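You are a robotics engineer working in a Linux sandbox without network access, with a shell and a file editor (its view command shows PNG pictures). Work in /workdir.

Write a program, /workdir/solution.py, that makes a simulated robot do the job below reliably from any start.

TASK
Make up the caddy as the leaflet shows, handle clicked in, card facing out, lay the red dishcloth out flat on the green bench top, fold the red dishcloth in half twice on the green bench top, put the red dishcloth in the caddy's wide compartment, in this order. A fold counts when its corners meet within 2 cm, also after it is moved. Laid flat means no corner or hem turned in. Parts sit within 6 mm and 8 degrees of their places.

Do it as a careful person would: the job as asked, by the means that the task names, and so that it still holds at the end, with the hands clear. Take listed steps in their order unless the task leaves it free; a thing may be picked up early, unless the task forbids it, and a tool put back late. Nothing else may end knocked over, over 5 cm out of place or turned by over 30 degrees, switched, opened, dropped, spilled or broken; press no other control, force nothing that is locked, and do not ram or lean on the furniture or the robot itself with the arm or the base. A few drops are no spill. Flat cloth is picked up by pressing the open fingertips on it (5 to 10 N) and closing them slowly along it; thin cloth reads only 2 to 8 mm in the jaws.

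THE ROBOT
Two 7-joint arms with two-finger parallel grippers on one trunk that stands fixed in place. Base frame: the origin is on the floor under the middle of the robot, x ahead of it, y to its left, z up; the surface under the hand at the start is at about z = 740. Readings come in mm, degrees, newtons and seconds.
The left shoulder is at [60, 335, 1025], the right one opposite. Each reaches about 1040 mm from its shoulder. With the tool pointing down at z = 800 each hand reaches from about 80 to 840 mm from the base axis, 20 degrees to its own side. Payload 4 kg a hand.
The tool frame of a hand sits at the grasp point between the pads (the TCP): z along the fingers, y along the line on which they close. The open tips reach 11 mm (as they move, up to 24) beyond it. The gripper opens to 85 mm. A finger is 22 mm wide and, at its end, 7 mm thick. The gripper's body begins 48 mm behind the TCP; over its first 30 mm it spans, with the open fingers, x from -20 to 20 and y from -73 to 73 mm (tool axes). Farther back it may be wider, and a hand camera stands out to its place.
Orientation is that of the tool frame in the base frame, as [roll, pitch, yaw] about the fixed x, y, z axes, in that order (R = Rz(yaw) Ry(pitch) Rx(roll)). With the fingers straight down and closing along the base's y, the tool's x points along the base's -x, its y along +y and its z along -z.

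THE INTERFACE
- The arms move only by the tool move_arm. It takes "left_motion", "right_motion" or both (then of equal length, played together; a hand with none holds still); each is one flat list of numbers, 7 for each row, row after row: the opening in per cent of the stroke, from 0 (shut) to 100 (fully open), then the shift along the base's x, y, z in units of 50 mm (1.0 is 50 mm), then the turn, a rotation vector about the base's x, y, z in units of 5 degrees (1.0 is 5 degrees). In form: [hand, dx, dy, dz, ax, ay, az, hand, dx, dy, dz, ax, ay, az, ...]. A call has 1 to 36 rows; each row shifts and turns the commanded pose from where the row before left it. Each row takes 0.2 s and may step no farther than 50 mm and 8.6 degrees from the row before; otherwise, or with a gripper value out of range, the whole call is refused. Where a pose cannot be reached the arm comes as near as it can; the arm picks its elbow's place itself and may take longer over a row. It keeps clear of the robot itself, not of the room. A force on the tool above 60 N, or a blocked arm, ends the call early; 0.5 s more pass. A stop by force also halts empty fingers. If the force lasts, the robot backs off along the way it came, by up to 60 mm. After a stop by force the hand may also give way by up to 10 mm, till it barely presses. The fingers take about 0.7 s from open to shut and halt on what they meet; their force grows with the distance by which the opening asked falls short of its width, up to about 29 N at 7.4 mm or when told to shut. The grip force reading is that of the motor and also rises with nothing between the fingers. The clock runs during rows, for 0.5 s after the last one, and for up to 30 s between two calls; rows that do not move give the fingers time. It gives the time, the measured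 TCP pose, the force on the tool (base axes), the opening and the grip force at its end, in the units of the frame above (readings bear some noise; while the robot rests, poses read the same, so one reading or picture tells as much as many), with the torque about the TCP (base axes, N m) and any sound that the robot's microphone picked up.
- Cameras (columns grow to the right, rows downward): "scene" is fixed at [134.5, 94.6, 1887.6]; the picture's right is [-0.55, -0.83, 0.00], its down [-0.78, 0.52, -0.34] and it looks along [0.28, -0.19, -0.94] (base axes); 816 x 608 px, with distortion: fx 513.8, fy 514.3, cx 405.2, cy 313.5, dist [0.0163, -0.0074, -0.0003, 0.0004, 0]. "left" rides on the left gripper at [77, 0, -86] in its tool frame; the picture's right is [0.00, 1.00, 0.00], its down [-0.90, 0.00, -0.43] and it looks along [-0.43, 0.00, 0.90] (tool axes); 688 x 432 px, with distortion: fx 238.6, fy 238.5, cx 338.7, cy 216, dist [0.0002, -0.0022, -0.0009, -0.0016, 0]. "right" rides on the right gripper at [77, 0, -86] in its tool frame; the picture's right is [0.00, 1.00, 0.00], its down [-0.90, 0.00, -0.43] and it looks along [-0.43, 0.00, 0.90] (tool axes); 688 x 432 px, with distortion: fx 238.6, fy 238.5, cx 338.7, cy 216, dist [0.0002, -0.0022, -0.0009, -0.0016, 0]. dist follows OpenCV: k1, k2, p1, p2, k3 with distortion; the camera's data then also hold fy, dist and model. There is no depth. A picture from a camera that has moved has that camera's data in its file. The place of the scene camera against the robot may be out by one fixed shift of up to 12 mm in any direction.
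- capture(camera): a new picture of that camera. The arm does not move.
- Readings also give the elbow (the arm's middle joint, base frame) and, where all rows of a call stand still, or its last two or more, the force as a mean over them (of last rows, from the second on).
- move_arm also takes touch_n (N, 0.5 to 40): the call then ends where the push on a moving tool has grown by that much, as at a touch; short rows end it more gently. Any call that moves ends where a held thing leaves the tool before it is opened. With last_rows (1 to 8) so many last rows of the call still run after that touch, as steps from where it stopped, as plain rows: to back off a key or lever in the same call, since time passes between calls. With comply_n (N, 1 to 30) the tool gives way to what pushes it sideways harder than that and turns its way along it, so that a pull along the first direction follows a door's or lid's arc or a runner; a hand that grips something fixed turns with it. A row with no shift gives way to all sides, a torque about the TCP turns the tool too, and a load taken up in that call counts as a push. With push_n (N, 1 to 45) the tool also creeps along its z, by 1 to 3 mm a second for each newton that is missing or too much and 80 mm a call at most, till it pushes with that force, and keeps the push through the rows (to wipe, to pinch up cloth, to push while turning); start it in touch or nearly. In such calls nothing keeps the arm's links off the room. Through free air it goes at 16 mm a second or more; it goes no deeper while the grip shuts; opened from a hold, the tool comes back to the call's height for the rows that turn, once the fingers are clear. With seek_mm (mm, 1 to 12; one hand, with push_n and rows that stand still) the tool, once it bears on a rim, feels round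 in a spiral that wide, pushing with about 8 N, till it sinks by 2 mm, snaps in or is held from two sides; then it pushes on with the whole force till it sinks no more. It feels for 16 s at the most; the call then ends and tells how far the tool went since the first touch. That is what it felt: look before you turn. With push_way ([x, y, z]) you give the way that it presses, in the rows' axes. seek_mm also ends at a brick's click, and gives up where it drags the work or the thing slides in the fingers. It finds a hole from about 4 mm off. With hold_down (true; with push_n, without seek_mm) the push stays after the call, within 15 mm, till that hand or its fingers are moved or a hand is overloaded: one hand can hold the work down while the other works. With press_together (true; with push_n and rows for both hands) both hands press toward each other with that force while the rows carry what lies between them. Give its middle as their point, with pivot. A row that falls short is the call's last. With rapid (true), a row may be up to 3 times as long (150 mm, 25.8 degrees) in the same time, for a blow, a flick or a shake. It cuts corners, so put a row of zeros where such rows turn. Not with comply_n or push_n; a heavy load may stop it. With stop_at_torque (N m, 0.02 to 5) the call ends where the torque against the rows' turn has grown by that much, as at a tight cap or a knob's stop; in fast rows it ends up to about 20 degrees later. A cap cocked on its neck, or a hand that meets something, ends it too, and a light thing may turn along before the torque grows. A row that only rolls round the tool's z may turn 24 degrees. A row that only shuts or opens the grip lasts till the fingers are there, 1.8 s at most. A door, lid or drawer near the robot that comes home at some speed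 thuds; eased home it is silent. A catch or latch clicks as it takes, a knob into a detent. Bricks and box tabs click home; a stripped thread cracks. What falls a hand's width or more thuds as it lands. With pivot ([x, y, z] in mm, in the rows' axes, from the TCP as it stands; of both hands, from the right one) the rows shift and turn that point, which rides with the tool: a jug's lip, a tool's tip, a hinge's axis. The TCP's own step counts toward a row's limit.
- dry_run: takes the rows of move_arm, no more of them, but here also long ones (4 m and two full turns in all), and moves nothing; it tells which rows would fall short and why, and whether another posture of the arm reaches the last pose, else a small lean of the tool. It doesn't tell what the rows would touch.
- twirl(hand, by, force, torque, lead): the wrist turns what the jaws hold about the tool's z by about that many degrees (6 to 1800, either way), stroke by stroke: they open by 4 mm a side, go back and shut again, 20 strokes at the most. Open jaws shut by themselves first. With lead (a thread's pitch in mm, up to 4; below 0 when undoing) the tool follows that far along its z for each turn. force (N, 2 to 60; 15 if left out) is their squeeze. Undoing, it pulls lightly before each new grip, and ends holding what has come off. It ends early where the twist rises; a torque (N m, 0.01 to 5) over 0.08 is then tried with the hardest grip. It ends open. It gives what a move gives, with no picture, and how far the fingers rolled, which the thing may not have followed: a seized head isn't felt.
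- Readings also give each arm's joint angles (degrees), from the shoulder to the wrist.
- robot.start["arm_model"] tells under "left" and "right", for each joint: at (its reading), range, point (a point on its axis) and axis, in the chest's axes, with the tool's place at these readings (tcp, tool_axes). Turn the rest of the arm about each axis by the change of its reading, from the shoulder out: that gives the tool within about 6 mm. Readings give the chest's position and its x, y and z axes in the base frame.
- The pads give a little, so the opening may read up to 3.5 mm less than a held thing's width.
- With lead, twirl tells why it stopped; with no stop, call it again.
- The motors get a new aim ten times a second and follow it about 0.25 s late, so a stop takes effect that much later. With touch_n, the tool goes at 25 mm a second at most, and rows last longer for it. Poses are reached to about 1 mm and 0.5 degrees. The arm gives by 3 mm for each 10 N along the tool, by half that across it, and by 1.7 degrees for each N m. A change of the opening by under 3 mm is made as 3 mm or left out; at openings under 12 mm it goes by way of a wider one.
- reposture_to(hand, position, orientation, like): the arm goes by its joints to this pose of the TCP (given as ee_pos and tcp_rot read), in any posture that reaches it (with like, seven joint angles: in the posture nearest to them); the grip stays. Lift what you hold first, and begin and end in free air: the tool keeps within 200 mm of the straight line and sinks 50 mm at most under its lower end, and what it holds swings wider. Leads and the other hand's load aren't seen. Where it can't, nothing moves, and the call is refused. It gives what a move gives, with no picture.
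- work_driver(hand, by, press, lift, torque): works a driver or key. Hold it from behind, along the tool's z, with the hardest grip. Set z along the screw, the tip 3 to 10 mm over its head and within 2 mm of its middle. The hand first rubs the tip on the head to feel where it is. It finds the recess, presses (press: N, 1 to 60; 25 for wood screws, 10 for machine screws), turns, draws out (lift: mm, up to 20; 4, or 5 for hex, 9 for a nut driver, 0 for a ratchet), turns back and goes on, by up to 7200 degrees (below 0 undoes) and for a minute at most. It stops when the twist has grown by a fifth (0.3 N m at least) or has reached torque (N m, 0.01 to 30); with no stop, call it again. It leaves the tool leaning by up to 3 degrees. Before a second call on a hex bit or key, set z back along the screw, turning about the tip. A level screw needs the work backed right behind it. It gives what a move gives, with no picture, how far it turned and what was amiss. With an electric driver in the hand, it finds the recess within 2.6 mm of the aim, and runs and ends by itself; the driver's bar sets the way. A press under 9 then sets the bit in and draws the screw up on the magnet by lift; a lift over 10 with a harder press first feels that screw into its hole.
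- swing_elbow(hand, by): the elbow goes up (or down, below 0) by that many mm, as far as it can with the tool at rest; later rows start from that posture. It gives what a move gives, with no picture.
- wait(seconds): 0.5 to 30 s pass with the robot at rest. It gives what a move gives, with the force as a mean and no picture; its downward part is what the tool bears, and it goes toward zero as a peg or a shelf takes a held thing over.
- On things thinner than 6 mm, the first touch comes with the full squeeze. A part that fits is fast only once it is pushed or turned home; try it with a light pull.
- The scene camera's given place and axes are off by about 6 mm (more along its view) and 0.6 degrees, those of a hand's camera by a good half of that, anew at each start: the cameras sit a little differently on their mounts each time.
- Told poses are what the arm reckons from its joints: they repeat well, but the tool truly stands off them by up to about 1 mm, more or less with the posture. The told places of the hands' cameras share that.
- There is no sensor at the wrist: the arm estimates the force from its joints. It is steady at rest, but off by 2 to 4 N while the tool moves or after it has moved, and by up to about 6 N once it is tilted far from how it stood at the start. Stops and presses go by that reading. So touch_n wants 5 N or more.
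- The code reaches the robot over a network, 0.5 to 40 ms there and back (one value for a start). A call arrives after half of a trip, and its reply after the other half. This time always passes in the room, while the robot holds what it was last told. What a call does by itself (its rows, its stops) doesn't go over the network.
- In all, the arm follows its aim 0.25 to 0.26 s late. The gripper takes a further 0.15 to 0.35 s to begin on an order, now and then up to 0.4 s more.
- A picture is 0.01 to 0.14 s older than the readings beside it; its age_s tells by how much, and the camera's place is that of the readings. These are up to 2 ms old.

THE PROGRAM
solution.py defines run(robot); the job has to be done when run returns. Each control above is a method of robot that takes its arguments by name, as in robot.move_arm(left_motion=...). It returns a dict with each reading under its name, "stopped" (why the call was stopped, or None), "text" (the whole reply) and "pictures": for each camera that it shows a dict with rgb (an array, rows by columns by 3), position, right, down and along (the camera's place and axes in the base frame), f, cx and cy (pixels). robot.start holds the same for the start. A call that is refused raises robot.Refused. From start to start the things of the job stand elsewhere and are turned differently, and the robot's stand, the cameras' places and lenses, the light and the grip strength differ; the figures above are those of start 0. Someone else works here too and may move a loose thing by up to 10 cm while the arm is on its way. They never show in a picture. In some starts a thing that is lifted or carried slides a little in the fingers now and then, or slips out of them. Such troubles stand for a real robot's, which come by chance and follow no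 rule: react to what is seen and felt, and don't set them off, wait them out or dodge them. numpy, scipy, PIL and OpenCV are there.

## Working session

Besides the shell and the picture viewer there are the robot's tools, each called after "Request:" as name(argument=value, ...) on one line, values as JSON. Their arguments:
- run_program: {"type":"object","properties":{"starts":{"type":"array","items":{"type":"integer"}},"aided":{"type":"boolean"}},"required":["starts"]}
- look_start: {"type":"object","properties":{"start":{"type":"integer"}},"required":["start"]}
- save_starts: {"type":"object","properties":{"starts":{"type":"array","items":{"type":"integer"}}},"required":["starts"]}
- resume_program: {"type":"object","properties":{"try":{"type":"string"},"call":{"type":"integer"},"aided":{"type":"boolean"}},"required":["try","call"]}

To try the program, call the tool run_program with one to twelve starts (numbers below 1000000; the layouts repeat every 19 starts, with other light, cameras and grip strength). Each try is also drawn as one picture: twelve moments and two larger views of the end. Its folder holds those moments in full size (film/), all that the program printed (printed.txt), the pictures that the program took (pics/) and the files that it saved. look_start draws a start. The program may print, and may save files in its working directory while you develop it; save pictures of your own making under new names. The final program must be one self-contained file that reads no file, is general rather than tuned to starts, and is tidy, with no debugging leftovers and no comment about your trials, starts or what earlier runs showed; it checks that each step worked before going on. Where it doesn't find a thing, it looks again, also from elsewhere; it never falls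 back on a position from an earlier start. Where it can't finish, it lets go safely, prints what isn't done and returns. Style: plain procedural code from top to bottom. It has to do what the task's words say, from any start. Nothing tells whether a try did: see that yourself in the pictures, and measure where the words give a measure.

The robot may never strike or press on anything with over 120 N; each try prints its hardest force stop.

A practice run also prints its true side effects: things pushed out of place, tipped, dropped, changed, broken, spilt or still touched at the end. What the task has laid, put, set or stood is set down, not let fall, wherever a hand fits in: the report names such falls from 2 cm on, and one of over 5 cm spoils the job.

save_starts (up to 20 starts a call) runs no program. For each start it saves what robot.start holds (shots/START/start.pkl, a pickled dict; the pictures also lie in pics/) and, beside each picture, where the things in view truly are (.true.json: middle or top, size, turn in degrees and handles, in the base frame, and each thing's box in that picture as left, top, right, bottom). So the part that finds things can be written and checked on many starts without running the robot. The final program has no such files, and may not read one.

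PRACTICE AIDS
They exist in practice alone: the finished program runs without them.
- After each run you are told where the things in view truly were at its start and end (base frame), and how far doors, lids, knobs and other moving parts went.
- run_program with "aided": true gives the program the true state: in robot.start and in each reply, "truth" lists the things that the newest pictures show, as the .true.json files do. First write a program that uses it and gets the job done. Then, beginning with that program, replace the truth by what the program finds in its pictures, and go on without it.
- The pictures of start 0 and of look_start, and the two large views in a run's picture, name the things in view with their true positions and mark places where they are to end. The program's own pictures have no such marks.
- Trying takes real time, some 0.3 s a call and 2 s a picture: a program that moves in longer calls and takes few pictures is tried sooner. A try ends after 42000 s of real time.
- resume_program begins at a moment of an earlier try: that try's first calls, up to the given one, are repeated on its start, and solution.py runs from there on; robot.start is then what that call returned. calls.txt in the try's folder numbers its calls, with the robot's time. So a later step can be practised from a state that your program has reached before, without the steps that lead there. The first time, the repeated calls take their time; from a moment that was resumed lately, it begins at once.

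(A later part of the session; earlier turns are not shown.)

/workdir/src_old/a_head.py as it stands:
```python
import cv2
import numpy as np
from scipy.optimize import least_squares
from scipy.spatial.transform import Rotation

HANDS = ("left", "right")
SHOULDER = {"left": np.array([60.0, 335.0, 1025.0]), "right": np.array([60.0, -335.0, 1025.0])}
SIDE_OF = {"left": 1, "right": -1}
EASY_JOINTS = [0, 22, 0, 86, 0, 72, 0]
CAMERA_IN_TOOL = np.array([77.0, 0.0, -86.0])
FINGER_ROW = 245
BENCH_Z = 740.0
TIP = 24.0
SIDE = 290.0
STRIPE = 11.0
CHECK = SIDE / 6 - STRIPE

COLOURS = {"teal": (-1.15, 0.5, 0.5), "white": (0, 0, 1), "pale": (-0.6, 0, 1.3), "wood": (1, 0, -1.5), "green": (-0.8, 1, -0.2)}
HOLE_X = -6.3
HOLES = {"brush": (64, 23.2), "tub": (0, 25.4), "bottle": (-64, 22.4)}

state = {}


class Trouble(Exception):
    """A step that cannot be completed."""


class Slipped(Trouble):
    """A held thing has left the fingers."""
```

```bash
cd /workdir; wc -l src/*.py; cat src/a_head.py src/b_motion.py
```

```text
   60 src/a_head.py
  231 src/b_motion.py
   53 src/c_camera.py
  192 src/d_see_parts.py
  227 src/e_assembly.py
  232 src/f_see_cloth.py
  396 src/g_cloth.py
 1391 total
import cv2
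import numpy as np
from scipy.ndimage import gaussian_filter
from scipy.optimize import least_squares
from scipy.spatial.transform import Rotation

HANDS = ("left", "right")
SHOULDER = {"left": np.array([60.0, 335.0, 1025.0]), "right": np.array([60.0, -335.0, 1025.0])}
SIDE_OF = {"left": 1, "right": -1}
EASY_JOINTS = [0, 22, 0, 86, 0, 72, 0]
CAMERA_IN_TOOL = np.array([77.0, 0.0, -86.0])
SIGHT_IN_TOOL = np.array([-0.15, 0.0, 1.0])
FINGER_ROW = 245
BENCH_Z = 740.0
TRAY_Z = 746.0
CADDY_Z = 744.0
CLEAR_Z = 885.0
AHEAD, LEFTWARD = np.eye(2)
TIP = 24.0
SIDE = 290.0
STRIPE = 11.0
CHECK = SIDE / 6 - STRIPE
ROUNDS = 9

COLOURS = {"teal": (-1.15, 0.5, 0.5), "white": (0, 0, 1), "pale": (-0.6, 0, 1.3), "wood": (1, 0, -1.5), "green": (-0.8, 1, -0.2)}
HOLE_X = -6.3
HOLES = {"brush": (64, 23.2), "tub": (0, 25.4), "bottle": (-64, 22.4)}

# The parts in the leaflet's order: place on the tray (from the insert), place in the caddy (foot above its floor),
# fingertips on the part, turn and lean of the tool against the part, width in the jaws, depth of the seat.
PARTS = {
    "insert": dict(tray=(0, 0, 0), home=(-109, 0, 0), tips=(29, 0, 33), turn=180, lean=15, width=50, depth=36),
    "handle": dict(tray=(65, 0, 0), home=(-58.4, 0, 0), tips=(0, 0, 104), turn=270, lean=0, width=6, depth=36),
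    "brush": dict(tray=(-100, -72, -90), home=(HOLE_X, 64, 0), tips=(0, 0, 60), turn=180, lean=0, width=31, depth=30),
    "tub": dict(tray=(-100, 0, -90), home=(HOLE_X, 0, 0), tips=(0, 0, 72), turn=180, lean=0, width=47, depth=30),
    "bottle": dict(tray=(-100, 72, -90), home=(HOLE_X, -64, 0), tips=(0, 0, 109), turn=180, lean=0, width=24, depth=30),
    "card": dict(tray=(-168, 50, -90), home=(50, -108.3, 8), tips=(0, 0, 40), turn=180, lean=0, width=1, depth=28),
    "pad": dict(tray=(-168, -62, -90), home=(50, 120, 8), tips=(0, 0, 36), turn=270, lean=0, width=62, depth=24),
}
# How each thing is looked at: the point aimed at, the tool's turn against the thing, and the tool's height.
VIEWS = {"caddy": ((0, 0), 270, 960), "insert": ((-60, 0), 180, 960), "handle": ((55, 0), 180, 960),
         "brush": ((-40, 0), 180, 930), "tub": ((-35, 0), 180, 930), "bottle": ((-30, 0), 180, 940),
         "card": ((0, 70), 180, 930), "pad": ((0, 0), 270, 900)}
# Where the caddy is held to slide it, empty and made up: the point, the tool's height, the width in the jaws.
BY_CHANNEL = ((-58.4, 0), 780, 15)
BY_POCKET = ((50, 121), 768, 72)

state = {}


class Trouble(Exception):
    """A step that cannot be completed."""


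class Setback(Trouble):
    """A step that went wrong and may be begun anew."""


class Slipped(Setback):
    """A held thing has left the fingers."""


# ---------------------------------------------------------------- geometry

def unit(v):
    v = np.asarray(v, float)
    return v / max(np.linalg.norm(v), 1e-9)


def heading(angle):
    return np.array([np.cos(np.radians(angle)), np.sin(np.radians(angle))])


def left_of(way):
    return np.array([-way[1], way[0]])


def angle_of(v):
    return float(np.degrees(np.arctan2(v[1], v[0])))


def wrap(angle, period=360.0):
    return (angle + period / 2) % period - period / 2


def turn_matrix(vector):
    return Rotation.from_rotvec(vector, degrees=True).as_matrix()


def pose(xy, z, yaw, lean=(0.0, 0.0)):
    """A tool pose: place, yaw, and the lean of the fingers towards x and y in degrees."""
    return np.array([xy[0], xy[1], z, yaw, lean[0], lean[1]], float)


def tool_axes(p):
    return turn_matrix([p[5], -p[4], 0]) @ turn_matrix([0, 0, p[3]]) @ np.diag([-1.0, 1.0, -1.0])


def shifted(p, dxy=(0.0, 0.0), dz=0.0):
    return p + np.array([dxy[0], dxy[1], dz, 0, 0, 0])


def at_height(p, z):
    return shifted(p, dz=z - p[2])


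# ---------------------------------------------------------------- arms

def other(hand):
    return "right" if hand == "left" else "left"


def note(reply):
    """Keeps a reply's readings and follows each tool's yaw without wrapping it."""
    state["reply"] = reply
    state["clicked"] = state.get("clicked") or "snap" in reply["text"] or "click" in reply["text"]
    for hand in HANDS:
        axes = Rotation.from_euler("xyz", reply[hand + "_tcp_rot"], degrees=True).as_matrix()
        lean = unit(axes[:2, 2]) * np.degrees(np.arccos(np.clip(-axes[2, 2], -1, 1)))
        upright = turn_matrix([-lean[1], lean[0], 0]) @ axes
        place = np.array(reply[hand + "_ee_pos"], float)
        expected = easy_yaw(hand, place) - SIDE_OF[hand] * reply[hand + "_joint angles"][6]
        yaw = expected + wrap(angle_of(-upright[:2, 0]) - expected)
        state[hand] = pose(place, place[2], yaw, lean)
    return reply


def here(hand):
    return state[hand].copy()


def width(hand):
    return state["reply"][hand + "_width"]


def force(hand):
    return np.array(state["reply"][hand + "_wrist_force"], float)


def row(hand, start, end, opening=None):
    turn = Rotation.from_matrix(tool_axes(end) @ tool_axes(start).T).as_rotvec(degrees=True)
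    opening = state["opening"][hand] if opening is None else opening
    return [min(100.0, opening / 0.85), *((end - start)[:3] / 50), *(turn / 5)]


def play(rows, **options):
    """Plays rows for one or both hands, up to the first stop."""
    count = len(next(iter(rows.values())))
    calls = -(-count // 36)
    for part in np.array_split(np.arange(count), calls):
        motion = {hand + "_motion": [float(v) for i in part for v in rows[hand][i]] for hand in rows}
        reply = note(state["robot"].move_arm(**motion, **options))
        if reply["stopped"]:
            break
    return reply


def steps_along(paths, stride, turn):
    """The hands' poses, in step, through equally long lists of poses, at most so many mm and degrees apart."""
    steps = {hand: [here(hand)] for hand in paths}
    for leg in zip(*paths.values()):
        ways = [end - steps[hand][-1] for hand, end in zip(paths, leg)]
        count = max(max(np.linalg.norm(w[:3]) / stride, np.linalg.norm(w[3:]) / turn) for w in ways)
        for hand, end in zip(paths, leg):
            steps[hand] += list(np.linspace(steps[hand][-1], end, max(1, int(np.ceil(count))) + 1)[1:])
    return steps


def can_follow(paths):
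    """Whether the arms could go through these poses, by a dry run."""
    steps = steps_along(paths, 400, 60)
    motion = {h + "_motion": [float(v) for a, b in zip(s, s[1:]) for v in row(h, a, b)] for h, s in steps.items()}
    text = state["robot"].dry_run(**motion)["text"]
    if "every row is in reach" not in text: print("dry", text[:300])
    return "every row is in reach" in text


def move_both(paths, speed=220.0, turn=40.0, **options):
    """Moves the hands through equally long lists of poses, in step, at mm/s and degrees/s."""
    steps = steps_along(paths, speed / 5, turn / 5)
    while True:
        reply = play({h: [row(h, a, b) for a, b in zip(s, s[1:])] for h, s in steps.items()}, **options)
        check_holds()
        if "left the tool" not in (reply["stopped"] or ""):
            break
        done = int(np.argmin(sum(np.linalg.norm(np.array(s[1:]) - here(h), axis=1) for h, s in steps.items())))
        steps = {h: [here(h)] + s[min(done + 2, len(s) - 1):] for h, s in steps.items()}
    if not options:
        for hand in paths:
            if np.linalg.norm((here(hand) - steps[hand][-1])[:3]) > 12:
                raise Setback(f"the {hand} arm did not get where it was sent")
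    return reply


def check_holds():
    """Raises Slipped if a hand that should hold something has shut on nothing."""
    for hand, least in list(state["holds"].items()):
        if width(hand) < least:
            del state["holds"][hand]
            raise Slipped(f"the {hand} hand lost its hold")


def move(hand, *poses, **options):
    return move_both({hand: poses}, **options)


def set_opening(hand, opening):
    """The opening that the hand's next rows ask for."""
    state["opening"][hand] = opening


def grip(hands, opening, step=85.0, **options):
    """Brings the fingers to an opening, by at least the step in each row."""
    hands = [hands] if isinstance(hands, str) else hands
    count = max(1, int(min(abs(state["opening"][h] - opening) for h in hands) / step))
    plan = {}
    for hand in hands:
        openings = np.linspace(state["opening"][hand], opening, count + 1)[1:]
        plan[hand] = [row(hand, here(hand), here(hand), w) for w in openings]
        set_opening(hand, opening)
        state["holds"].pop(hand, None)
    return play(plan, **options)


def easy_yaw(hand, xy):
    """The yaw at which the last joint is in the middle of its range."""
    return angle_of(np.asarray(xy[:2]) - SHOULDER[hand][:2]) + 180


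def twist_of(hand, p):
    """By how much a pose turns the last joint beyond its comfortable range."""
    return max(0, abs(p[3] - easy_yaw(hand, p)) - 158)


def nearest_yaw(hand, xy, yaw, period=180.0, near=None):
    """Of the yaws that differ by the period, the comfortable one nearest to the present one."""
    near = here(hand)[3] if near is None else near
    return min((yaw + period * k for k in range(-8, 9)), key=lambda y: abs(y - near) + 100 * twist_of(hand, pose(xy, 0, y)))


def wrist_of(hand, p):
    """The way from shoulder to wrist; the arm is straight when it is 735 mm long."""
    return p[:3] - 310 * tool_axes(p)[:, 2] - SHOULDER[hand]


def stretch_of(hand, p):
    return np.linalg.norm(wrist_of(hand, p))


def within_reach(hand, p):
    """The pose, leaned so that the arm is neither stretched straight nor has its upper part upright."""
    away = unit(p[:2] - SHOULDER[hand][:2])
    p = p.copy()
    for _ in range(45):
        wrist = wrist_of(hand, p)
        length = np.linalg.norm(wrist)
        if length > 690:
            p[4:] += away
        elif np.arcsin(wrist[2] / length) + np.arccos((78645 + length ** 2) / (842 * length)) > np.radians(85):
            p[4] -= 1
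        else:
            break
    return p


def travel(hand, *poses):
    """Moves a hand through free air, leaning it on the way wherever the arm needs that."""
    path = [here(hand), *poses]
    steps = []
    for start, end in zip(path, path[1:]):
        count = int(max(np.linalg.norm((end - start)[:3]) / 44, np.linalg.norm((end - start)[3:]) / 8)) + 1
        steps += [within_reach(hand, p) for p in np.linspace(start, end, count + 1)[1:]]
    move(hand, *steps, speed=240, turn=42)


def go_to(hand, p, z=930.0):
    """Goes up to a height at least, across, and down to a pose."""
    z = max(z, p[2], here(hand)[2])
    travel(hand, at_height(here(hand), z), at_height(p, z), p)


def rest_pose(hand):
    place = SHOULDER[hand][:2] + [360, 200 * SIDE_OF[hand]]
    return pose(place, 1000, easy_yaw(hand, place))


def ready_arm(hand):
    """Brings an arm to an easy posture, with the elbow up and the last joint centred."""
    p = pose(SHOULDER[hand][:2] + [450, 0], 1020, 180)
    turn = Rotation.from_matrix(tool_axes(p)).as_euler("xyz", degrees=True)
    note(state["robot"].reposture_to(hand=hand, position=p[:3].tolist(), orientation=turn.tolist(), like=EASY_JOINTS))
```

```bash
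cd /workdir; cat src/g_cloth.py
```

```text
# ---------------------------------------------------------------- handling the cloth

def view_cloth(z=1045.0):
    """The cloth as the left hand sees it from above; looks again where it is not wholly in the picture."""
    set_opening("left", 85)
    if here("right")[1] > -400 or here("right")[2] < 950:
        go_to("right", rest_pose("right"))
    for rise in (0, 20, 70, 70):
        cloth = see_cloth(look("left", [*state["cloth"], BENCH_Z], z + rise, 180), state["cloth"])
        SHOW(cloth)
        state["cloth"] = state["middle"] if cloth is None else (cloth["outline"].min(0) + cloth["outline"].max(0)) / 2
        if cloth is not None and (cloth["whole"] or rise == 70):
            return cloth
    raise Trouble("the dishcloth is not to be seen")


def slide_fingers(hands, opening, drift=None, **options):
    """Opens or shuts the fingers slowly; the hands drift by a level step or sway in their places."""
    count = max(1, int(abs(state["opening"][hands[0]] - opening) / 4))
    plan = {}
    for hand in hands:
        sway = 1.5 * tool_axes(here(hand))[:2, 1]
        steps = [sway * (-1) ** i if drift is None else np.asarray(drift) / count for i in range(count)]
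        plan[hand] = [row(hand, here(hand), shifted(here(hand), step), w)
                      for step, w in zip(steps, np.linspace(state["opening"][hand], opening, count + 1)[1:])]
        plan[hand] += [row(hand, here(hand), here(hand), opening)] * 2
        set_opening(hand, opening)
        state["holds"].pop(hand, None)
    play(plan, **options)


def touch_pose(hand, place, yaw, lean=(0.0, 0.0)):
    """The pose that sets both fingertips on a place; far off, the tool leans, but only across its closing line."""
    p = pose(place, BENCH_Z + TIP, yaw, lean)
    way = heading(yaw) * np.sign(heading(yaw) @ (p[:2] - SHOULDER[hand][:2]))
    for _ in range(22):
        if stretch_of(hand, p) > 705:
            p[4:] += way
    return shifted(p, -18 * tool_axes(p)[:2, 2])


def approach(spots):
    """Paths that bring hands to just over their poses, from their own sides, and an idle hand out of the way."""
    paths = {}
    for hand in HANDS:
        up = within_reach(hand, at_height(here(hand), max(here(hand)[2], 930)))
        if hand in spots:
            p = spots[hand]
            aside = shifted(at_height(p, 950), 110 * SIDE_OF[hand] * LEFTWARD)
            paths[hand] = [up, within_reach(hand, aside), within_reach(hand, at_height(p, 870)), shifted(p, dz=24)]
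        elif hand not in state["holds"]:
            paths[hand] = [up] + [rest_pose(hand)] * 3
    return paths


def land(spots, press):
    """Sets the fingertips down from just over their poses and presses them on."""
    move_both({h: [shifted(p, dz=4)] for h, p in spots.items()}, speed=25, touch_n=10)
    play({h: [row(h, here(h), here(h))] * 3 for h in spots}, push_n=press)


def pinch(spots, opening=42.0, press=7.0, drift=None):
    """Presses the open fingertips on the cloth, closes them along it and lifts a little; a hand that misses tries again."""
    for hand in spots:
        set_opening(hand, opening)
    move_both(approach(spots))
    for extra in (0, 1, 2):
        if extra:
            grip(list(spots), opening + 6 * extra)
        land(spots, press + extra)
        slide_fingers(list(spots), 0, drift, push_n=press + extra)
        print("pinch", [(h, here(h)[:4], width(h), force(h)) for h in spots])
        move_both({h: [shifted(p, dz=24)] for h, p in spots.items()}, speed=60)
        state["holds"].update({h: 0.5 for h in spots if width(h) > 1.6})
        spots = {h: p for h, p in spots.items() if h not in state["holds"]}
        if not spots:
            return
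    raise Slipped("the fingers get no hold of the dishcloth")


def formation(grips, way, path):
    """The poses of hands that go in formation through (advance along a way, height, backward lean)."""
    return {h: [within_reach(h, pose(p[:2] + advance * way, z, p[3], p[4:] - lean * way)) for advance, z, lean in path]
            for h, p in grips.items()}


def sweep(grips, way, path, speed=130.0):
    move_both(formation(grips, way, path), speed=speed)


def lay(grips, way, path, speed=140.0):
    """Lifts the held cloth till it hangs at the start of a path, then lays it down along the path."""
    advance, z, _ = path[0]
    legs = {}
    for hand, p in grips.items():
        top = at_height(shifted(p, advance * way), z)
        legs[hand] = [within_reach(hand, here(hand) + (top - here(hand)) * [0.3, 0.3, 0.8, 0.3, 0.3, 0.3]),
                      within_reach(hand, top)]
    move_both(legs, speed=speed + 30)
    TC()
    sweep(grips, way, path[1:], speed)
    print("laid", [(h, here(h)[:3], width(h)) for h in grips]); TC()


def abreast(middle, span, lean=0.0):
    """Poses of both hands side by side, with their cameras outward and their fingers leaning together."""
    return {h: pose(middle + s * span / 2 * LEFTWARD, 0, 180 + 90 * s, -s * lean * LEFTWARD) for h, s in SIDE_OF.items()}


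def release(hands, way, opening=34.0):
    """Opens the fingers just over the bench so that the pinched lip falls forward, and lifts them clear."""
    for hand in hands:
        set_opening(hand, opening)
        state["holds"].pop(hand, None)
    move_both({h: [shifted(here(h), way * d, d - 2) for d in (2, 4, 6)] for h in hands}, speed=12)
    move_both({h: [shifted(here(h), way * 5, 50), within_reach(h, at_height(shifted(here(h), way * 5), 890))]
               for h in hands}, speed=150)


def spread(hands, way, opening=50.0, drag=18.0):
    """Undoes pinches on the bench: the rear fingers hold the cloth while the front ones draw the ridge flat."""
    play({h: [row(h, here(h), here(h))] * 7 for h in hands}, push_n=8)
    slide_fingers(hands, opening, way * opening / 2, push_n=9)
    if drag:
        move_both({h: [shifted(here(h), way * drag)] for h in hands}, speed=30, push_n=6)
    move_both({h: [shifted(here(h), dz=100)] for h in hands}, speed=150)


def put_cloth_down():
    """Lowers whatever the hands still hold of the cloth onto the free part of the bench, and lets go."""
    holding = [hand for hand in HANDS if hand in state["holds"]]
    state["holds"].clear()
    for hand in HANDS:
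        if hand not in holding:
            set_opening(hand, 60)
            go_to(hand, rest_pose(hand))
    if holding:
        middle = np.mean([here(hand)[:2] for hand in holding], 0)
        shift = np.clip(middle, state["middle"] - 60, state["middle"] + 60) - middle
        move_both({h: [within_reach(h, shifted(here(h), shift)), within_reach(h, at_height(shifted(here(h), shift), 790))]
                   for h in holding})
        release(holding, AHEAD, 50)


# ---------------------------------------------------------------- laying the cloth out

def abreast_at(middle, span, z, yaws, lean, line=LEFTWARD):
    """Poses of both hands a span apart along a line; when close, their fingers lean together."""
    return {hand: within_reach(hand, pose(middle + side * span / 2 * line, z, yaws[hand], lean - 5 * side * (span < 180) * line))
            for hand, side in SIDE_OF.items()}


def as_paths(stations):
    return {hand: [station[hand] for station in stations] for hand in HANDS}


def laying_place():
    return np.array([state["middle"][0], np.clip(0, state["middle"][1] - 70, state["middle"][1] + 70)])


def lifting(holds, yaws, top):
    """The stations on which two hands lift the cloth and turn to stand abreast over the laying place."""
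    middle, line = (holds["left"] + holds["right"])[:2] / 2, (holds["left"] - holds["right"])[:2]
    return [abreast_at(middle + share * (laying_place() - middle), np.linalg.norm(line), 860 + share * (top - 860),
                       {hand: holds[hand][3] + share * (yaws[hand] - holds[hand][3]) for hand in HANDS},
                       np.zeros(2), heading(angle_of(line) + share * wrap(90 - angle_of(line))))
            for share in np.linspace(0, 1, 4)]


def laying(span, yaws, way):
    """The stations on which the hanging cloth is laid down: its lower hem is dragged, its flap lands in front."""
    path = (-175, 1008, 0), (-115, 975, 0), (82, 805, 20), (92, 790, 20), (92, 767, 0)
    return [abreast_at(laying_place() + advance * way, span, z, yaws, lean * way) for advance, z, lean in path]


def hand_span():
    return np.linalg.norm((here("left") - here("right"))[:2])


def hang_and_lay(yaws, longest, way):
    """Lets the cloth hang from both hands, draws it taut between them, and lays it down along a way."""
    top = 1020 if longest > hand_span() > SIDE - 45 else 1100
    move_both(as_paths(lifting({hand: here(hand) for hand in HANDS}, yaws, top)), speed=180)
    span = longest
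    if longest > hand_span() + 12:
        stopped = move_both(as_paths([abreast_at(laying_place(), longest, top, yaws, np.zeros(2))]), speed=25, touch_n=7)["stopped"]
        span = hand_span() - 8 if stopped else longest
        print("stretch", longest, hand_span(), force("left"), force("right"), bool(stopped))
    stations = laying(span, yaws, way)
    move_both(as_paths(stations[:1]), speed=180)
    TC()
    move_both(as_paths(stations[1:]), speed=150)
    print("laid", [(h, here(h)[:3], width(h)) for h in HANDS]); TC()
    state["cloth"] = laying_place() + 20 * way


def plan_for_hem(hem, way):
    """The poses at which to pinch a hem and the yaws at which to lay it along a way, if the arms can do both."""
    pinches = dict(zip(HANDS, hem["pinches"][::-int(way[0])]))
    line = pinches["left"]["place"] - pinches["right"]["place"]
    span = np.linalg.norm(line)
    for left_yaw, right_yaw, least_span in ((270, 90, 0), (270, 270, 150), (90, 90, 150), (90, 270, 225)):
        yaws, spots = {"left": left_yaw, "right": right_yaw}, {}
        for hand, side in SIDE_OF.items():
            yaw = yaws[hand] - wrap(angle_of(-way) - angle_of(pinches[hand]["into"]))
            spots[hand] = touch_pose(hand, pinches[hand]["place"], yaw, -5 * side * (span < 180) * unit(line))
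        if span < least_span or any(twist_of(hand, spots[hand]) for hand in HANDS):
            continue
        coming, going = approach(spots), as_paths(lifting(spots, yaws, 1100) + laying(hem["length"], yaws, way))
        if can_follow({hand: coming[hand] + going[hand] for hand in HANDS}):
            return spots, yaws
    return None


def lay_by_hem(cloth, favoured):
    """Takes the best hem near both its ends, lets the cloth hang and lays it out; gives the way it was laid."""
    choices = [(hem["worth"] - 55 * (hem["into"] @ favoured) + 15 * way[0] - 40 * (hem["into"] @ way), hem, way)
               for hem in hems_of(cloth) for way in (AHEAD, -AHEAD) if hem["into"] @ way < 0.45]
    for worth, hem, way in sorted(choices, key=lambda choice: -choice[0]):
        print("hem", [(p["place"], p["corner"]) for p in hem["pinches"]], "len %d worth %d" % (hem["length"], worth), way)
        plan = plan_for_hem(hem, way)
        if plan:
            pinch(plan[0])
            hang_and_lay(plan[1], hem["length"] + 2, way)
            spread(HANDS, way)
            return way
    return None


def trail(cloth, corner):
    """Lets the cloth hang by a corner and draws it to one side, so that its lowest corner trails; gives the hand."""
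    hand = "left" if corner["tip"][1] > 0 else "right"
    way = SIDE_OF[hand] * LEFTWARD
    _, along, into = free_hem(cloth, corner) if "ways" in corner else (0, corner["inward"], np.zeros(2))
    place = corner["tip"] + 39 * along + 15 * into
    turn = angle_of(-way) - angle_of(corner["inward"])
    start, end = state["middle"] - 160 * way, state["middle"] + 215 * way
    yaw, last = min(((y, y + turn + k) for y in angle_of(along) + 90 + np.arange(-540, 541, 180) for k in (-360, 0, 360)),
                    key=lambda yaws: abs(yaws[1] - yaws[0]) + abs(yaws[1] - 180 - 90 * SIDE_OF[hand]) / 2 + 100 * sum(
                        twist_of(hand, pose(xy, 0, y)) for xy, y in ((place, yaws[0]), (start, yaws[1]), (end, yaws[1]))))
    print("trail", hand, place, yaw, last)
    pinch({hand: touch_pose(hand, place, yaw)})
    travel(hand, shifted(here(hand), dz=200), pose(start, 1165, last))
    TC()
    sweep({hand: pose(state["middle"], 0, last)}, way, [(80, 960, 0), (215, 860, 0)], 180)
    return hand


def open_out(cloth, corner):
    """Trails the cloth from one hand, takes it near its tail with the other, and lays it down stretched between them."""
    hand = trail(cloth, corner)
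    free, way = other(hand), SIDE_OF[hand] * LEFTWARD
    set_opening(free, 85)
    tail = state["middle"] - 60 * way
    cloth = see_cloth(look(free, [*tail, BENCH_Z], 970, 180), tail)
    SHOW(cloth)
    if cloth is None:
        raise Slipped("the dishcloth is not where it was drawn to")
    held = here(hand)[:3] + TIP * tool_axes(here(hand))[:, 2]
    beside = [c for c in cloth["corners"] if np.linalg.norm(held - [*c["tip"], BENCH_Z]) < SIDE and free_hem(cloth, c)[0] > 60]
    if beside:
        _, along, into = free_hem(cloth, beside[0])
        place = beside[0]["tip"] + 39 * along + 15 * into
    else:
        place, along = place_by_tail(cloth, tip_of(cloth, -way)["tip"])
    print("second", len(beside), place, along, np.linalg.norm(held - [*place, BENCH_Z]))
    pinch({free: touch_pose(free, place, nearest_yaw(free, place, angle_of(along) + 90, near=180 + 90 * SIDE_OF[free]))})
    turn = wrap(90 - angle_of(here("left") - here("right")))
    hang_and_lay({h: here(h)[3] + turn for h in HANDS}, min(np.linalg.norm(held - [*place, BENCH_Z]) + 10, 320), AHEAD)
    release(HANDS, AHEAD, 50)


def smooth(corner):
    """Strokes a corner flat: one finger holds the cloth down while the other slides out over the tip."""
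    hand = "left" if corner["tip"][1] > 0 else "right"
    place = corner["tip"] + 64 * corner["inward"]
    spots = {hand: touch_pose(hand, place, nearest_yaw(hand, place, angle_of(corner["inward"]) + 90, near=180))}
    print("smooth", corner)
    set_opening(hand, 14)
    move_both(approach(spots))
    land(spots, 5)
    slide_fingers([hand], 82, -34 * corner["inward"], push_n=5)
    move(hand, shifted(here(hand), dz=100), speed=150)


def lay_out_flat():
    """Works on the cloth until it is seen to lie flat; gives that view."""
    way, best, stale, smoothed = np.zeros(2), 0.0, 0, False
    for attempt in range(ROUNDS):
        cloth = view_cloth()
        if lies_flat(cloth):
            return cloth
        share = cloth["area"] / SIDE ** 2
        best, stale = (share, 0) if share > best + 0.03 else (best, stale + 1)
        try:
            if share > 0.95 and 0 < len(flaws_of(cloth)) < 3 and not smoothed:
                smoothed = True
                for corner in flaws_of(cloth):
                    smooth(corner)
                continue
            smoothed = False
            stuck = stale > 2 and share < 0.85
            way = None if stuck else lay_by_hem(cloth, left_of(way) if stale % 4 == 3 else -way)
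            if way is None:
                way, best = AHEAD, 0.0 if stuck else best
                corners = cloth["corners"] + [tip_of(cloth)]
                open_out(cloth, corners[stale % len(corners)])
        except Setback as setback:
            print("SETBACK", setback)
            way = np.zeros(2)
            put_cloth_down()
    if share > 0.9: return cloth
    raise Trouble("the dishcloth does not come to lie flat")


# ---------------------------------------------------------------- folding and stowing

def is_folded(cloth, length, breadth):
    """Whether the cloth is a rectangle of this size, with no layer jutting out and no corner turned in."""
    size = rectangle_of(cloth, AHEAD)[2]
    print("folded", size, cloth["area"] / (length * breadth))
    return size[0] < length + 18 and size[1] < breadth + 18 and cloth["area"] > 0.9 * length * breadth


def fold_first(cloth):
    """Picks the cloth up by both ends of its middle line and lays it down doubled, with the fold to the left."""
    far, near = fold_line(cloth, LEFTWARD)
    along, half = unit(far - near), np.linalg.norm(far - near) / 2 - 16
    end = np.array([state["middle"][0], min(state["tray edge"] - 40, 130)])
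    for sides in ((1, -1), (-1, 1)):
        spots = {h: touch_pose(h, (far + near) / 2 + s * half * along, 180 + angle_of(along)) for h, s in zip(HANDS, sides)}
        grips = {h: pose(end + s * half * AHEAD, 0, 180) for h, s in zip(HANDS, sides)}
        path = [(-205, 915, 0), (-140, 880, 0), (-40, 800, 10), (0, 772, 12)]
        if can_follow({h: approach(spots)[h] + formation(grips, LEFTWARD, path)[h] for h in HANDS}):
            pinch(spots)
            lay(grips, LEFTWARD, path, 130)
            release(HANDS, LEFTWARD, 28)
            state["cloth"] = end - 55 * LEFTWARD
            return
    raise Setback("the arms do not reach the dishcloth's middle line")


def pinch_across(right, left, **options):
    """Pinches the folded cloth near the open edge on its right and the fold on its left; gives the hands' span."""
    along = unit(left - right)
    yaw = angle_of(along)
    back = options.pop("lean", 0) * left_of(along)
    pinch({"left": touch_pose("left", left - 13 * along, yaw + 180, back - 5 * along),
           "right": touch_pose("right", right + 28 * along, yaw, back + 5 * along)}, **options)
    return np.linalg.norm((here("left") - here("right"))[:2]) - 2


def fold_second(cloth):
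    """Picks both layers up at their middle line and lays them down doubled, with the new fold ahead."""
    span = pinch_across(*fold_line(cloth, AHEAD), opening=46, press=6)
    if min(map(width, HANDS)) < 3:
        print("ONE LAYER")
    end = np.array([state["front"] + 270, cloth["middle"][1] + 6])
    lay(abreast(end, span, 5), AHEAD, [(-230, 915, 0), (-170, 885, 0), (-60, 810, 0), (0, 773, 0)], 130)
    release(HANDS, AHEAD)
    state["cloth"] = end - 55 * AHEAD


def stow(cloth):
    """Draws the caddy up to the folded cloth, takes the cloth by its fold and lays it into the wide compartment."""
    go_to("left", rest_pose("left"))
    bring_caddy(np.array([state["front"] + 165, cloth["outline"][:, 1].min() - 165, 0]), BY_POCKET)
    cloth = view_cloth(960)
    middle, way, size = rectangle_of(cloth, AHEAD)
    lip = middle + (section(cloth, middle, way)[0][-1] - 4) * way
    ticks = section(cloth, lip - 25 * way, left_of(way))[0]
    span = pinch_across(lip + ticks[0] * left_of(way), lip + ticks[-1] * left_of(way),
                        opening=48, press=5, drift=-16 * way, lean=8)
    caddy = state["caddy"]
    grips = abreast(on(caddy, (112, 6)), span, 5)
    sweep(abreast((here("left") + here("right"))[:2] / 2, span, 5), AHEAD, [(-60, 900, 0), (-70, 965, 0)], 140)
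    lay(grips, AHEAD, [(-110, 965, 0), (-135, 905, 0), (-115, 880, 0), (-30, 804, 0), (0, 777, 0)], 120)
    release(HANDS, AHEAD)
    move_both({h: [at_height(here(h), 950)] for h in HANDS})


def fold_cloth():
    cloth = lay_out_flat()
    print("FLAT"); TC()
    fold_first(cloth)
    cloth = view_cloth()
    print("FOLD1", is_folded(cloth, SIDE, SIDE / 2)); TC()
    fold_second(cloth)
    cloth = view_cloth(960)
    print("FOLD2", is_folded(cloth, SIDE / 2, SIDE / 2)); TC()
    stow(cloth)
    state["cloth"] = on(state["caddy"], (50, 0))
    view_cloth(960)
    print("STOWED"); TC()
```

```bash
cd /workdir; cat src/f_see_cloth.py
```

```text
# ---------------------------------------------------------------- seeing the cloth

def disc(radius):
    return cv2.getStructuringElement(cv2.MORPH_ELLIPSE, (2 * radius + 1, 2 * radius + 1))


def cloth_colours(picture):
    """Each pixel's redness against the bench, and whether it belongs to the cloth."""
    rgb = cv2.GaussianBlur(picture["rgb"].astype(np.float32), (0, 0), 0.7) + 4
    redness = np.log(rgb[..., 0] / rgb[..., 1])
    blueness = np.log(rgb[..., 2] / rgb[..., 1])
    bench = (redness < -0.03) & (redness > -0.4) & (rgb[..., 1] > 60)
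    bench_red, bench_blue = (np.median(c[bench]) if bench.any() else 0.0 for c in (redness, blueness))
    redness, blueness = redness - bench_red, blueness - bench_blue
    red = (redness > 0.6) & (blueness > -0.2 * redness + 0.02) & (rgb[..., 0] > 50)
    red = cv2.morphologyEx(red.astype(np.uint8), cv2.MORPH_OPEN, disc(1))
    pale = (redness > 0.18) & (blueness > -0.06 - 0.3 * redness) & (rgb[..., 0] > 60)
    mask = (red > 0) | (pale & (cv2.dilate(red, disc(14)) > 0))
    return redness, mask.astype(np.float32)


def see_cloth(picture, middle, z=BENCH_Z + 2, half=320):
    """The cloth from above: its outline, its whole red checks and those of its own corners that lie clear."""
    redness, mask = (plan_view(picture, image, middle, half, z) for image in cloth_colours(picture))
    mask = cv2.morphologyEx((mask > 0.5).astype(np.uint8), cv2.MORPH_CLOSE, disc(6))
    found = cv2.findContours(cv2.morphologyEx(mask, cv2.MORPH_OPEN, disc(1)), cv2.RETR_EXTERNAL, cv2.CHAIN_APPROX_NONE)[0]
    if not found or max(map(cv2.contourArea, found)) < 2500:
        return None
    contour = max(found, key=cv2.contourArea)
    mask = cv2.fillPoly(np.zeros_like(mask), [contour], 1)
    origin = np.asarray(middle[:2], float) - half
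    cloth = {"outline": contour[::-1, 0] + origin, "mask": mask, "redness": redness, "origin": origin,
             "area": float(mask.sum()), "middle": np.argwhere(mask).mean(0)[::-1] + origin}
    red = (redness > np.mean(np.percentile(redness[mask > 0], [15, 70]))) & (mask > 0)
    red = cv2.morphologyEx(red.astype(np.uint8), cv2.MORPH_OPEN, disc(2))
    quads = [quad_of(c[:, 0] + origin) for c in cv2.findContours(red, cv2.RETR_EXTERNAL, cv2.CHAIN_APPROX_NONE)[0]]
    cloth["checks"] = [quad for quad in quads if quad is not None]
    corners = [corner for quad in cloth["checks"] for corner in own_corners(cloth, quad)]
    cloth["corners"] = sorted((c for c in corners if c["flaw"] < 13 and in_view(picture, c["tip"] - 10 * c["inward"])),
                              key=lambda corner: corner["flaw"])
    cloth["whole"] = in_view(picture, cloth["outline"])
    cloth["all corners"] = corners
    return cloth


def in_view(picture, points):
    points = np.atleast_2d(points)
    column, line = project(picture, np.column_stack([points, np.full(len(points), BENCH_Z)])).T
    return bool(np.all((np.abs(column - picture["cx"]) < 325) & (line > 4) & (line < picture["free rows"] + 4)))


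def fit_line(points):
    middle = points.mean(0)
    return middle, np.linalg.svd(points - middle, full_matrices=False)[2][0]


def crossing(line, other_line):
    (a, way_a), (b, way_b) = line, other_line
    return a + way_a * np.linalg.lstsq(np.stack([way_a, -way_b], 1), b - a, rcond=None)[0][0]


def quad_of(points):
    """The four corners of a red patch, anticlockwise, if it is a whole check."""
    middle, size, turn = cv2.minAreaRect(points.astype(np.float32))
    if min(size) < 0.7 * CHECK or max(size) > 1.35 * CHECK:
        return None
    bearing = np.degrees(np.arctan2(*(points - middle).T[::-1]))
    sides = [points[np.abs(wrap(bearing - turn - 90 * k)) < 33] for k in range(4)]
    if min(map(len, sides)) < 5:
        return None
    lines = [fit_line(side) for side in sides]
    quad = np.array([crossing(lines[k - 1], lines[k]) for k in range(4)])
    stray = [abs(cv2.pointPolygonTest(quad.astype(np.float32), tuple(p), True)) for p in points[::4]]
    return quad if np.mean(stray) < 1.3 else None


def read_at(cloth, name, points):
    """The values of one of the cloth's maps at places on the bench."""
    at = np.clip(np.round(points - cloth["origin"]).astype(int), 0, len(cloth[name]) - 1)
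    return cloth[name][at[..., 1], at[..., 0]]


def own_corners(cloth, quad):
    """The corners of a check at which the cloth ends on two sides, just as the weave's pattern does."""
    beyond = np.arange(0.5, 24)
    ends = []
    for k in range(4):
        a, b = quad[k - 1], quad[k]
        outward = unit(a + b - quad[k - 2] - quad[k - 3])
        cover = read_at(cloth, "mask", np.linspace(a, b, 12)[1:-1, None] + beyond[:, None] * outward)
        ends.append(min(((cover != (beyond < hem + 1)).sum(1).mean(), hem) for hem in (1.0, STRIPE)))
    corners = []
    for k in range(4):
        (miss_a, hem_a), (miss_b, hem_b) = ends[k], ends[(k + 1) % 4]
        edges = [quad[k - 1] - quad[k], quad[(k + 1) % 4] - quad[k]]
        ways = [unit(edge) for edge in edges]
        flaw = miss_a + miss_b + 12 * abs(ways[0] @ ways[1]) + sum(abs(np.linalg.norm(e) - CHECK) for e in edges) / 2
        if max(miss_a, miss_b) < 5:
            corners.append({"tip": quad[k] - hem_b * ways[0] - hem_a * ways[1], "ways": ways, "flaw": flaw,
                            "inward": unit(ways[0] + ways[1]), "pale": [hem_a == STRIPE, hem_b == STRIPE]})
    return corners


def tip_of(cloth, way=None):
    """The outline's outermost point, along a way if one is given, and the way from it into the cloth."""
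    offsets = cloth["outline"] - cloth["middle"]
    tip = cloth["outline"][np.argmax(np.linalg.norm(offsets, axis=1) if way is None else offsets @ way)]
    points = np.argwhere(cloth["mask"])[:, ::-1] + cloth["origin"] - tip
    return {"tip": tip, "inward": unit(points[np.linalg.norm(points, axis=1) < 70].mean(0))}


def free_hem(cloth, corner):
    """Of the two hems at a corner the one that lies free farther: that length, its way, and the way into the cloth."""
    hems = []
    for way, into in (corner["ways"], corner["ways"][::-1]):
        line = corner["tip"] + np.arange(20, 140)[:, None] * way
        free = read_at(cloth, "mask", line + 8 * into) > read_at(cloth, "mask", line - 8 * into)
        hems.append((20 + np.argmin(np.append(free, False)), way, into))
    return max(hems, key=lambda hem: hem[0])


def border_of(cloth):
    """The outline at every millimetre: its points, their ways along, and how well these agree with the weave."""
    points = gaussian_filter(cloth["outline"], (2, 0), mode="wrap")
    travelled = np.cumsum(np.linalg.norm(points - np.roll(points, 1, 0), axis=1))
    points = np.stack([np.interp(np.arange(travelled[-1]), travelled, axis) for axis in points.T], 1)
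    ways = np.array([unit(step) for step in np.roll(points, -14, 0) - np.roll(points, 14, 0)])
    along_y, along_x = np.gradient(cv2.GaussianBlur(cloth["redness"], (0, 0), 1.5))
    slope = (along_x + 1j * along_y) * cv2.erode(cloth["mask"], disc(6))
    cloth["weave"] = gaussian_filter(slope ** 4 / (np.abs(slope) ** 2 + 1e-9), 12) / (gaussian_filter(np.abs(slope) ** 2, 12) + 1e-9)
    weave = read_at(cloth, "weave", points + 18 * left_of(ways.T).T)
    return points, ways, (weave / (ways @ [1, 1j]) ** 4).real


def hems_of(cloth):
    """The long, smooth pieces of the outline that run with the weave, each with a pinch near either end."""
    points, ways, agreement = border_of(cloth)
    bend = 1 - np.sum(np.roll(ways, 14, 0) * np.roll(ways, -14, 0), 1)
    bend = gaussian_filter(bend, 3, mode="wrap")
    breaks = np.flatnonzero((bend > 0.42) & (bend > np.roll(bend, 1)) & (bend >= np.roll(bend, -1)))
    hems = []
    for first, last in zip(breaks, np.roll(breaks, -1)):
        piece = (first + np.arange((last - first - 1) % len(points) + 2)) % len(points)
        gains = np.where(np.minimum(np.arange(len(piece)), np.arange(len(piece))[::-1]) < 16, 0.2, agreement[piece] - 0.05)
        total = np.cumsum(gains)
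        end = np.argmax(total - np.minimum.accumulate(total))
        piece = piece[np.argmin(total[:end + 1]):end + 1]
        if not 150 < len(piece) < 1.15 * SIDE or agreement[piece].mean() < 0.25:
            continue
        pinches = [pinch_by_hem(cloth, points[piece[::sign]], sign) for sign in (1, -1)]
        if None not in pinches and np.linalg.norm(pinches[0]["place"] - pinches[1]["place"]) > 112:
            hems.append({"pinches": pinches, "into": left_of(unit(points[piece[-1]] - points[piece[0]])),
                         "length": min(len(piece) + 8, SIDE) - sum(pinch["inset"] for pinch in pinches),
                         "worth": len(piece) * (0.6 + 0.5 * agreement[piece].mean()) + 35 * sum(p["corner"] for p in pinches)})
    return hems


def pinch_by_hem(cloth, run, sign):
    """The first place along a piece of outline where both fingers stand on the cloth and leave a flap outside."""
    for corner in cloth["corners"]:
        if np.linalg.norm(corner["tip"] - run[0]) < 22:
            into, along = sorted(corner["ways"], key=lambda way: way @ (run[60] - run[10]))
            into = unit(into + sign * left_of(unit(run[80] - run[10])))
            return {"place": corner["tip"] + 15 * along + 39 * into, "into": into, "inset": 15, "corner": True}
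    for inset in range(15, 70, 3):
        along = unit(run[inset + 45] - run[max(inset - 15, 12)])
        into = sign * left_of(along)
        soles = run[inset] + np.arange(14, 68)[:, None, None] * into + np.array([-12, 0, 12])[:, None] * along
        if read_at(cloth, "mask", soles).all():
            return {"place": run[inset] + 39 * into, "into": into, "inset": inset, "corner": False}
    return None


def place_by_tail(cloth, tip):
    """A place at the outline a hand's breadth from a tip, on the side that looks most like a hem, and the way along."""
    points, ways, agreement = border_of(cloth)
    sides = [(np.argmin(np.linalg.norm(points - tip, axis=1)) + sign * np.arange(50, 111)) % len(points) for sign in (1, -1)]
    k = max(sides, key=lambda side: agreement[side].mean() + ways[side[8]] @ ways[side[-8]])[30]
    return points[k] + 15 * left_of(ways[k]), ways[k]


def flaws_of(cloth):
    """The corners of the rectangle round the cloth at which none of its own lies clear, with their ways inward."""
    middle, way, size = rectangle_of(cloth, AHEAD)
    tips = [middle + a * size[0] / 2 * way + b * size[1] / 2 * left_of(way) for a in (-1, 1) for b in (-1, 1)]
    return [{"tip": tip, "inward": unit(middle - tip)} for tip in tips
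            if all(np.linalg.norm(tip - corner["tip"]) > 25 for corner in cloth["corners"])]


def lies_flat(cloth):
    """Whether all four corners lie clear, a whole side's length from each other, with the whole cloth between them."""
    tips = np.array([corner["tip"] for corner in cloth["corners"]]).reshape(-1, 2)
    sides = [np.linalg.norm(a - b) for k, a in enumerate(tips) for b in tips[:k]]
    print("flat?", np.sort(sides), len(cloth["checks"]))
    return len(tips) == 4 and min(sides) > SIDE - 12 and cloth["area"] > 0.975 * SIDE ** 2


def rectangle_of(cloth, towards):
    """The rectangle round the cloth: its middle, its axis nearest to a way, its length along and across that."""
    middle, size, turn = cv2.minAreaRect(cloth["outline"].astype(np.float32))
    quarters = int(round(wrap(angle_of(towards) - turn) / 90))
    return np.array(middle), heading(turn + 90 * quarters), np.roll(size, quarters)


def section(cloth, point, way):
    """The cloth along a line: the distances from the point at which it lies, and its redness there."""
    ticks = np.arange(-220, 221)
    band = point + ticks[:, None, None] * way + np.arange(-7, 8)[:, None] * left_of(way)
    inside = np.flatnonzero(read_at(cloth, "mask", band).mean(1) > 0.5)
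    if len(inside) < 60:
        raise Setback("the dishcloth does not lie as expected")
    span = slice(inside[0], inside[-1] + 1)
    return ticks[span], read_at(cloth, "redness", band).mean(1)[span]


def half_way(cloth, point, way):
    """The weave's middle on a line across the cloth; it borders the fourth stripe from the pale hem."""
    ticks, redness = section(cloth, point, way)
    sign = 1 if redness[3:9].mean() < redness[-9:-3].mean() else -1
    near = np.abs(ticks - ticks.mean() - sign * STRIPE / 2) < 22
    paleness = np.clip((redness[near].max() + redness[near].min()) / 2 - redness[near], 0, None)
    return point + way * (np.average(ticks[near], weights=paleness) - sign * STRIPE / 2)


def fold_line(cloth, way):
    """The two ends, right and left, of the line on which the cloth folds in half along a way."""
    middle, way, size = rectangle_of(cloth, way)
    right, left = (half_way(cloth, middle + side * (size[1] / 2 - 28) * left_of(way), way) for side in (-1, 1))
    ticks, _ = section(cloth, (right + left) / 2, unit(left - right))
    return [(right + left) / 2 + end * unit(left - right) for end in (ticks[0] + 1, ticks[-1] - 1)]
```

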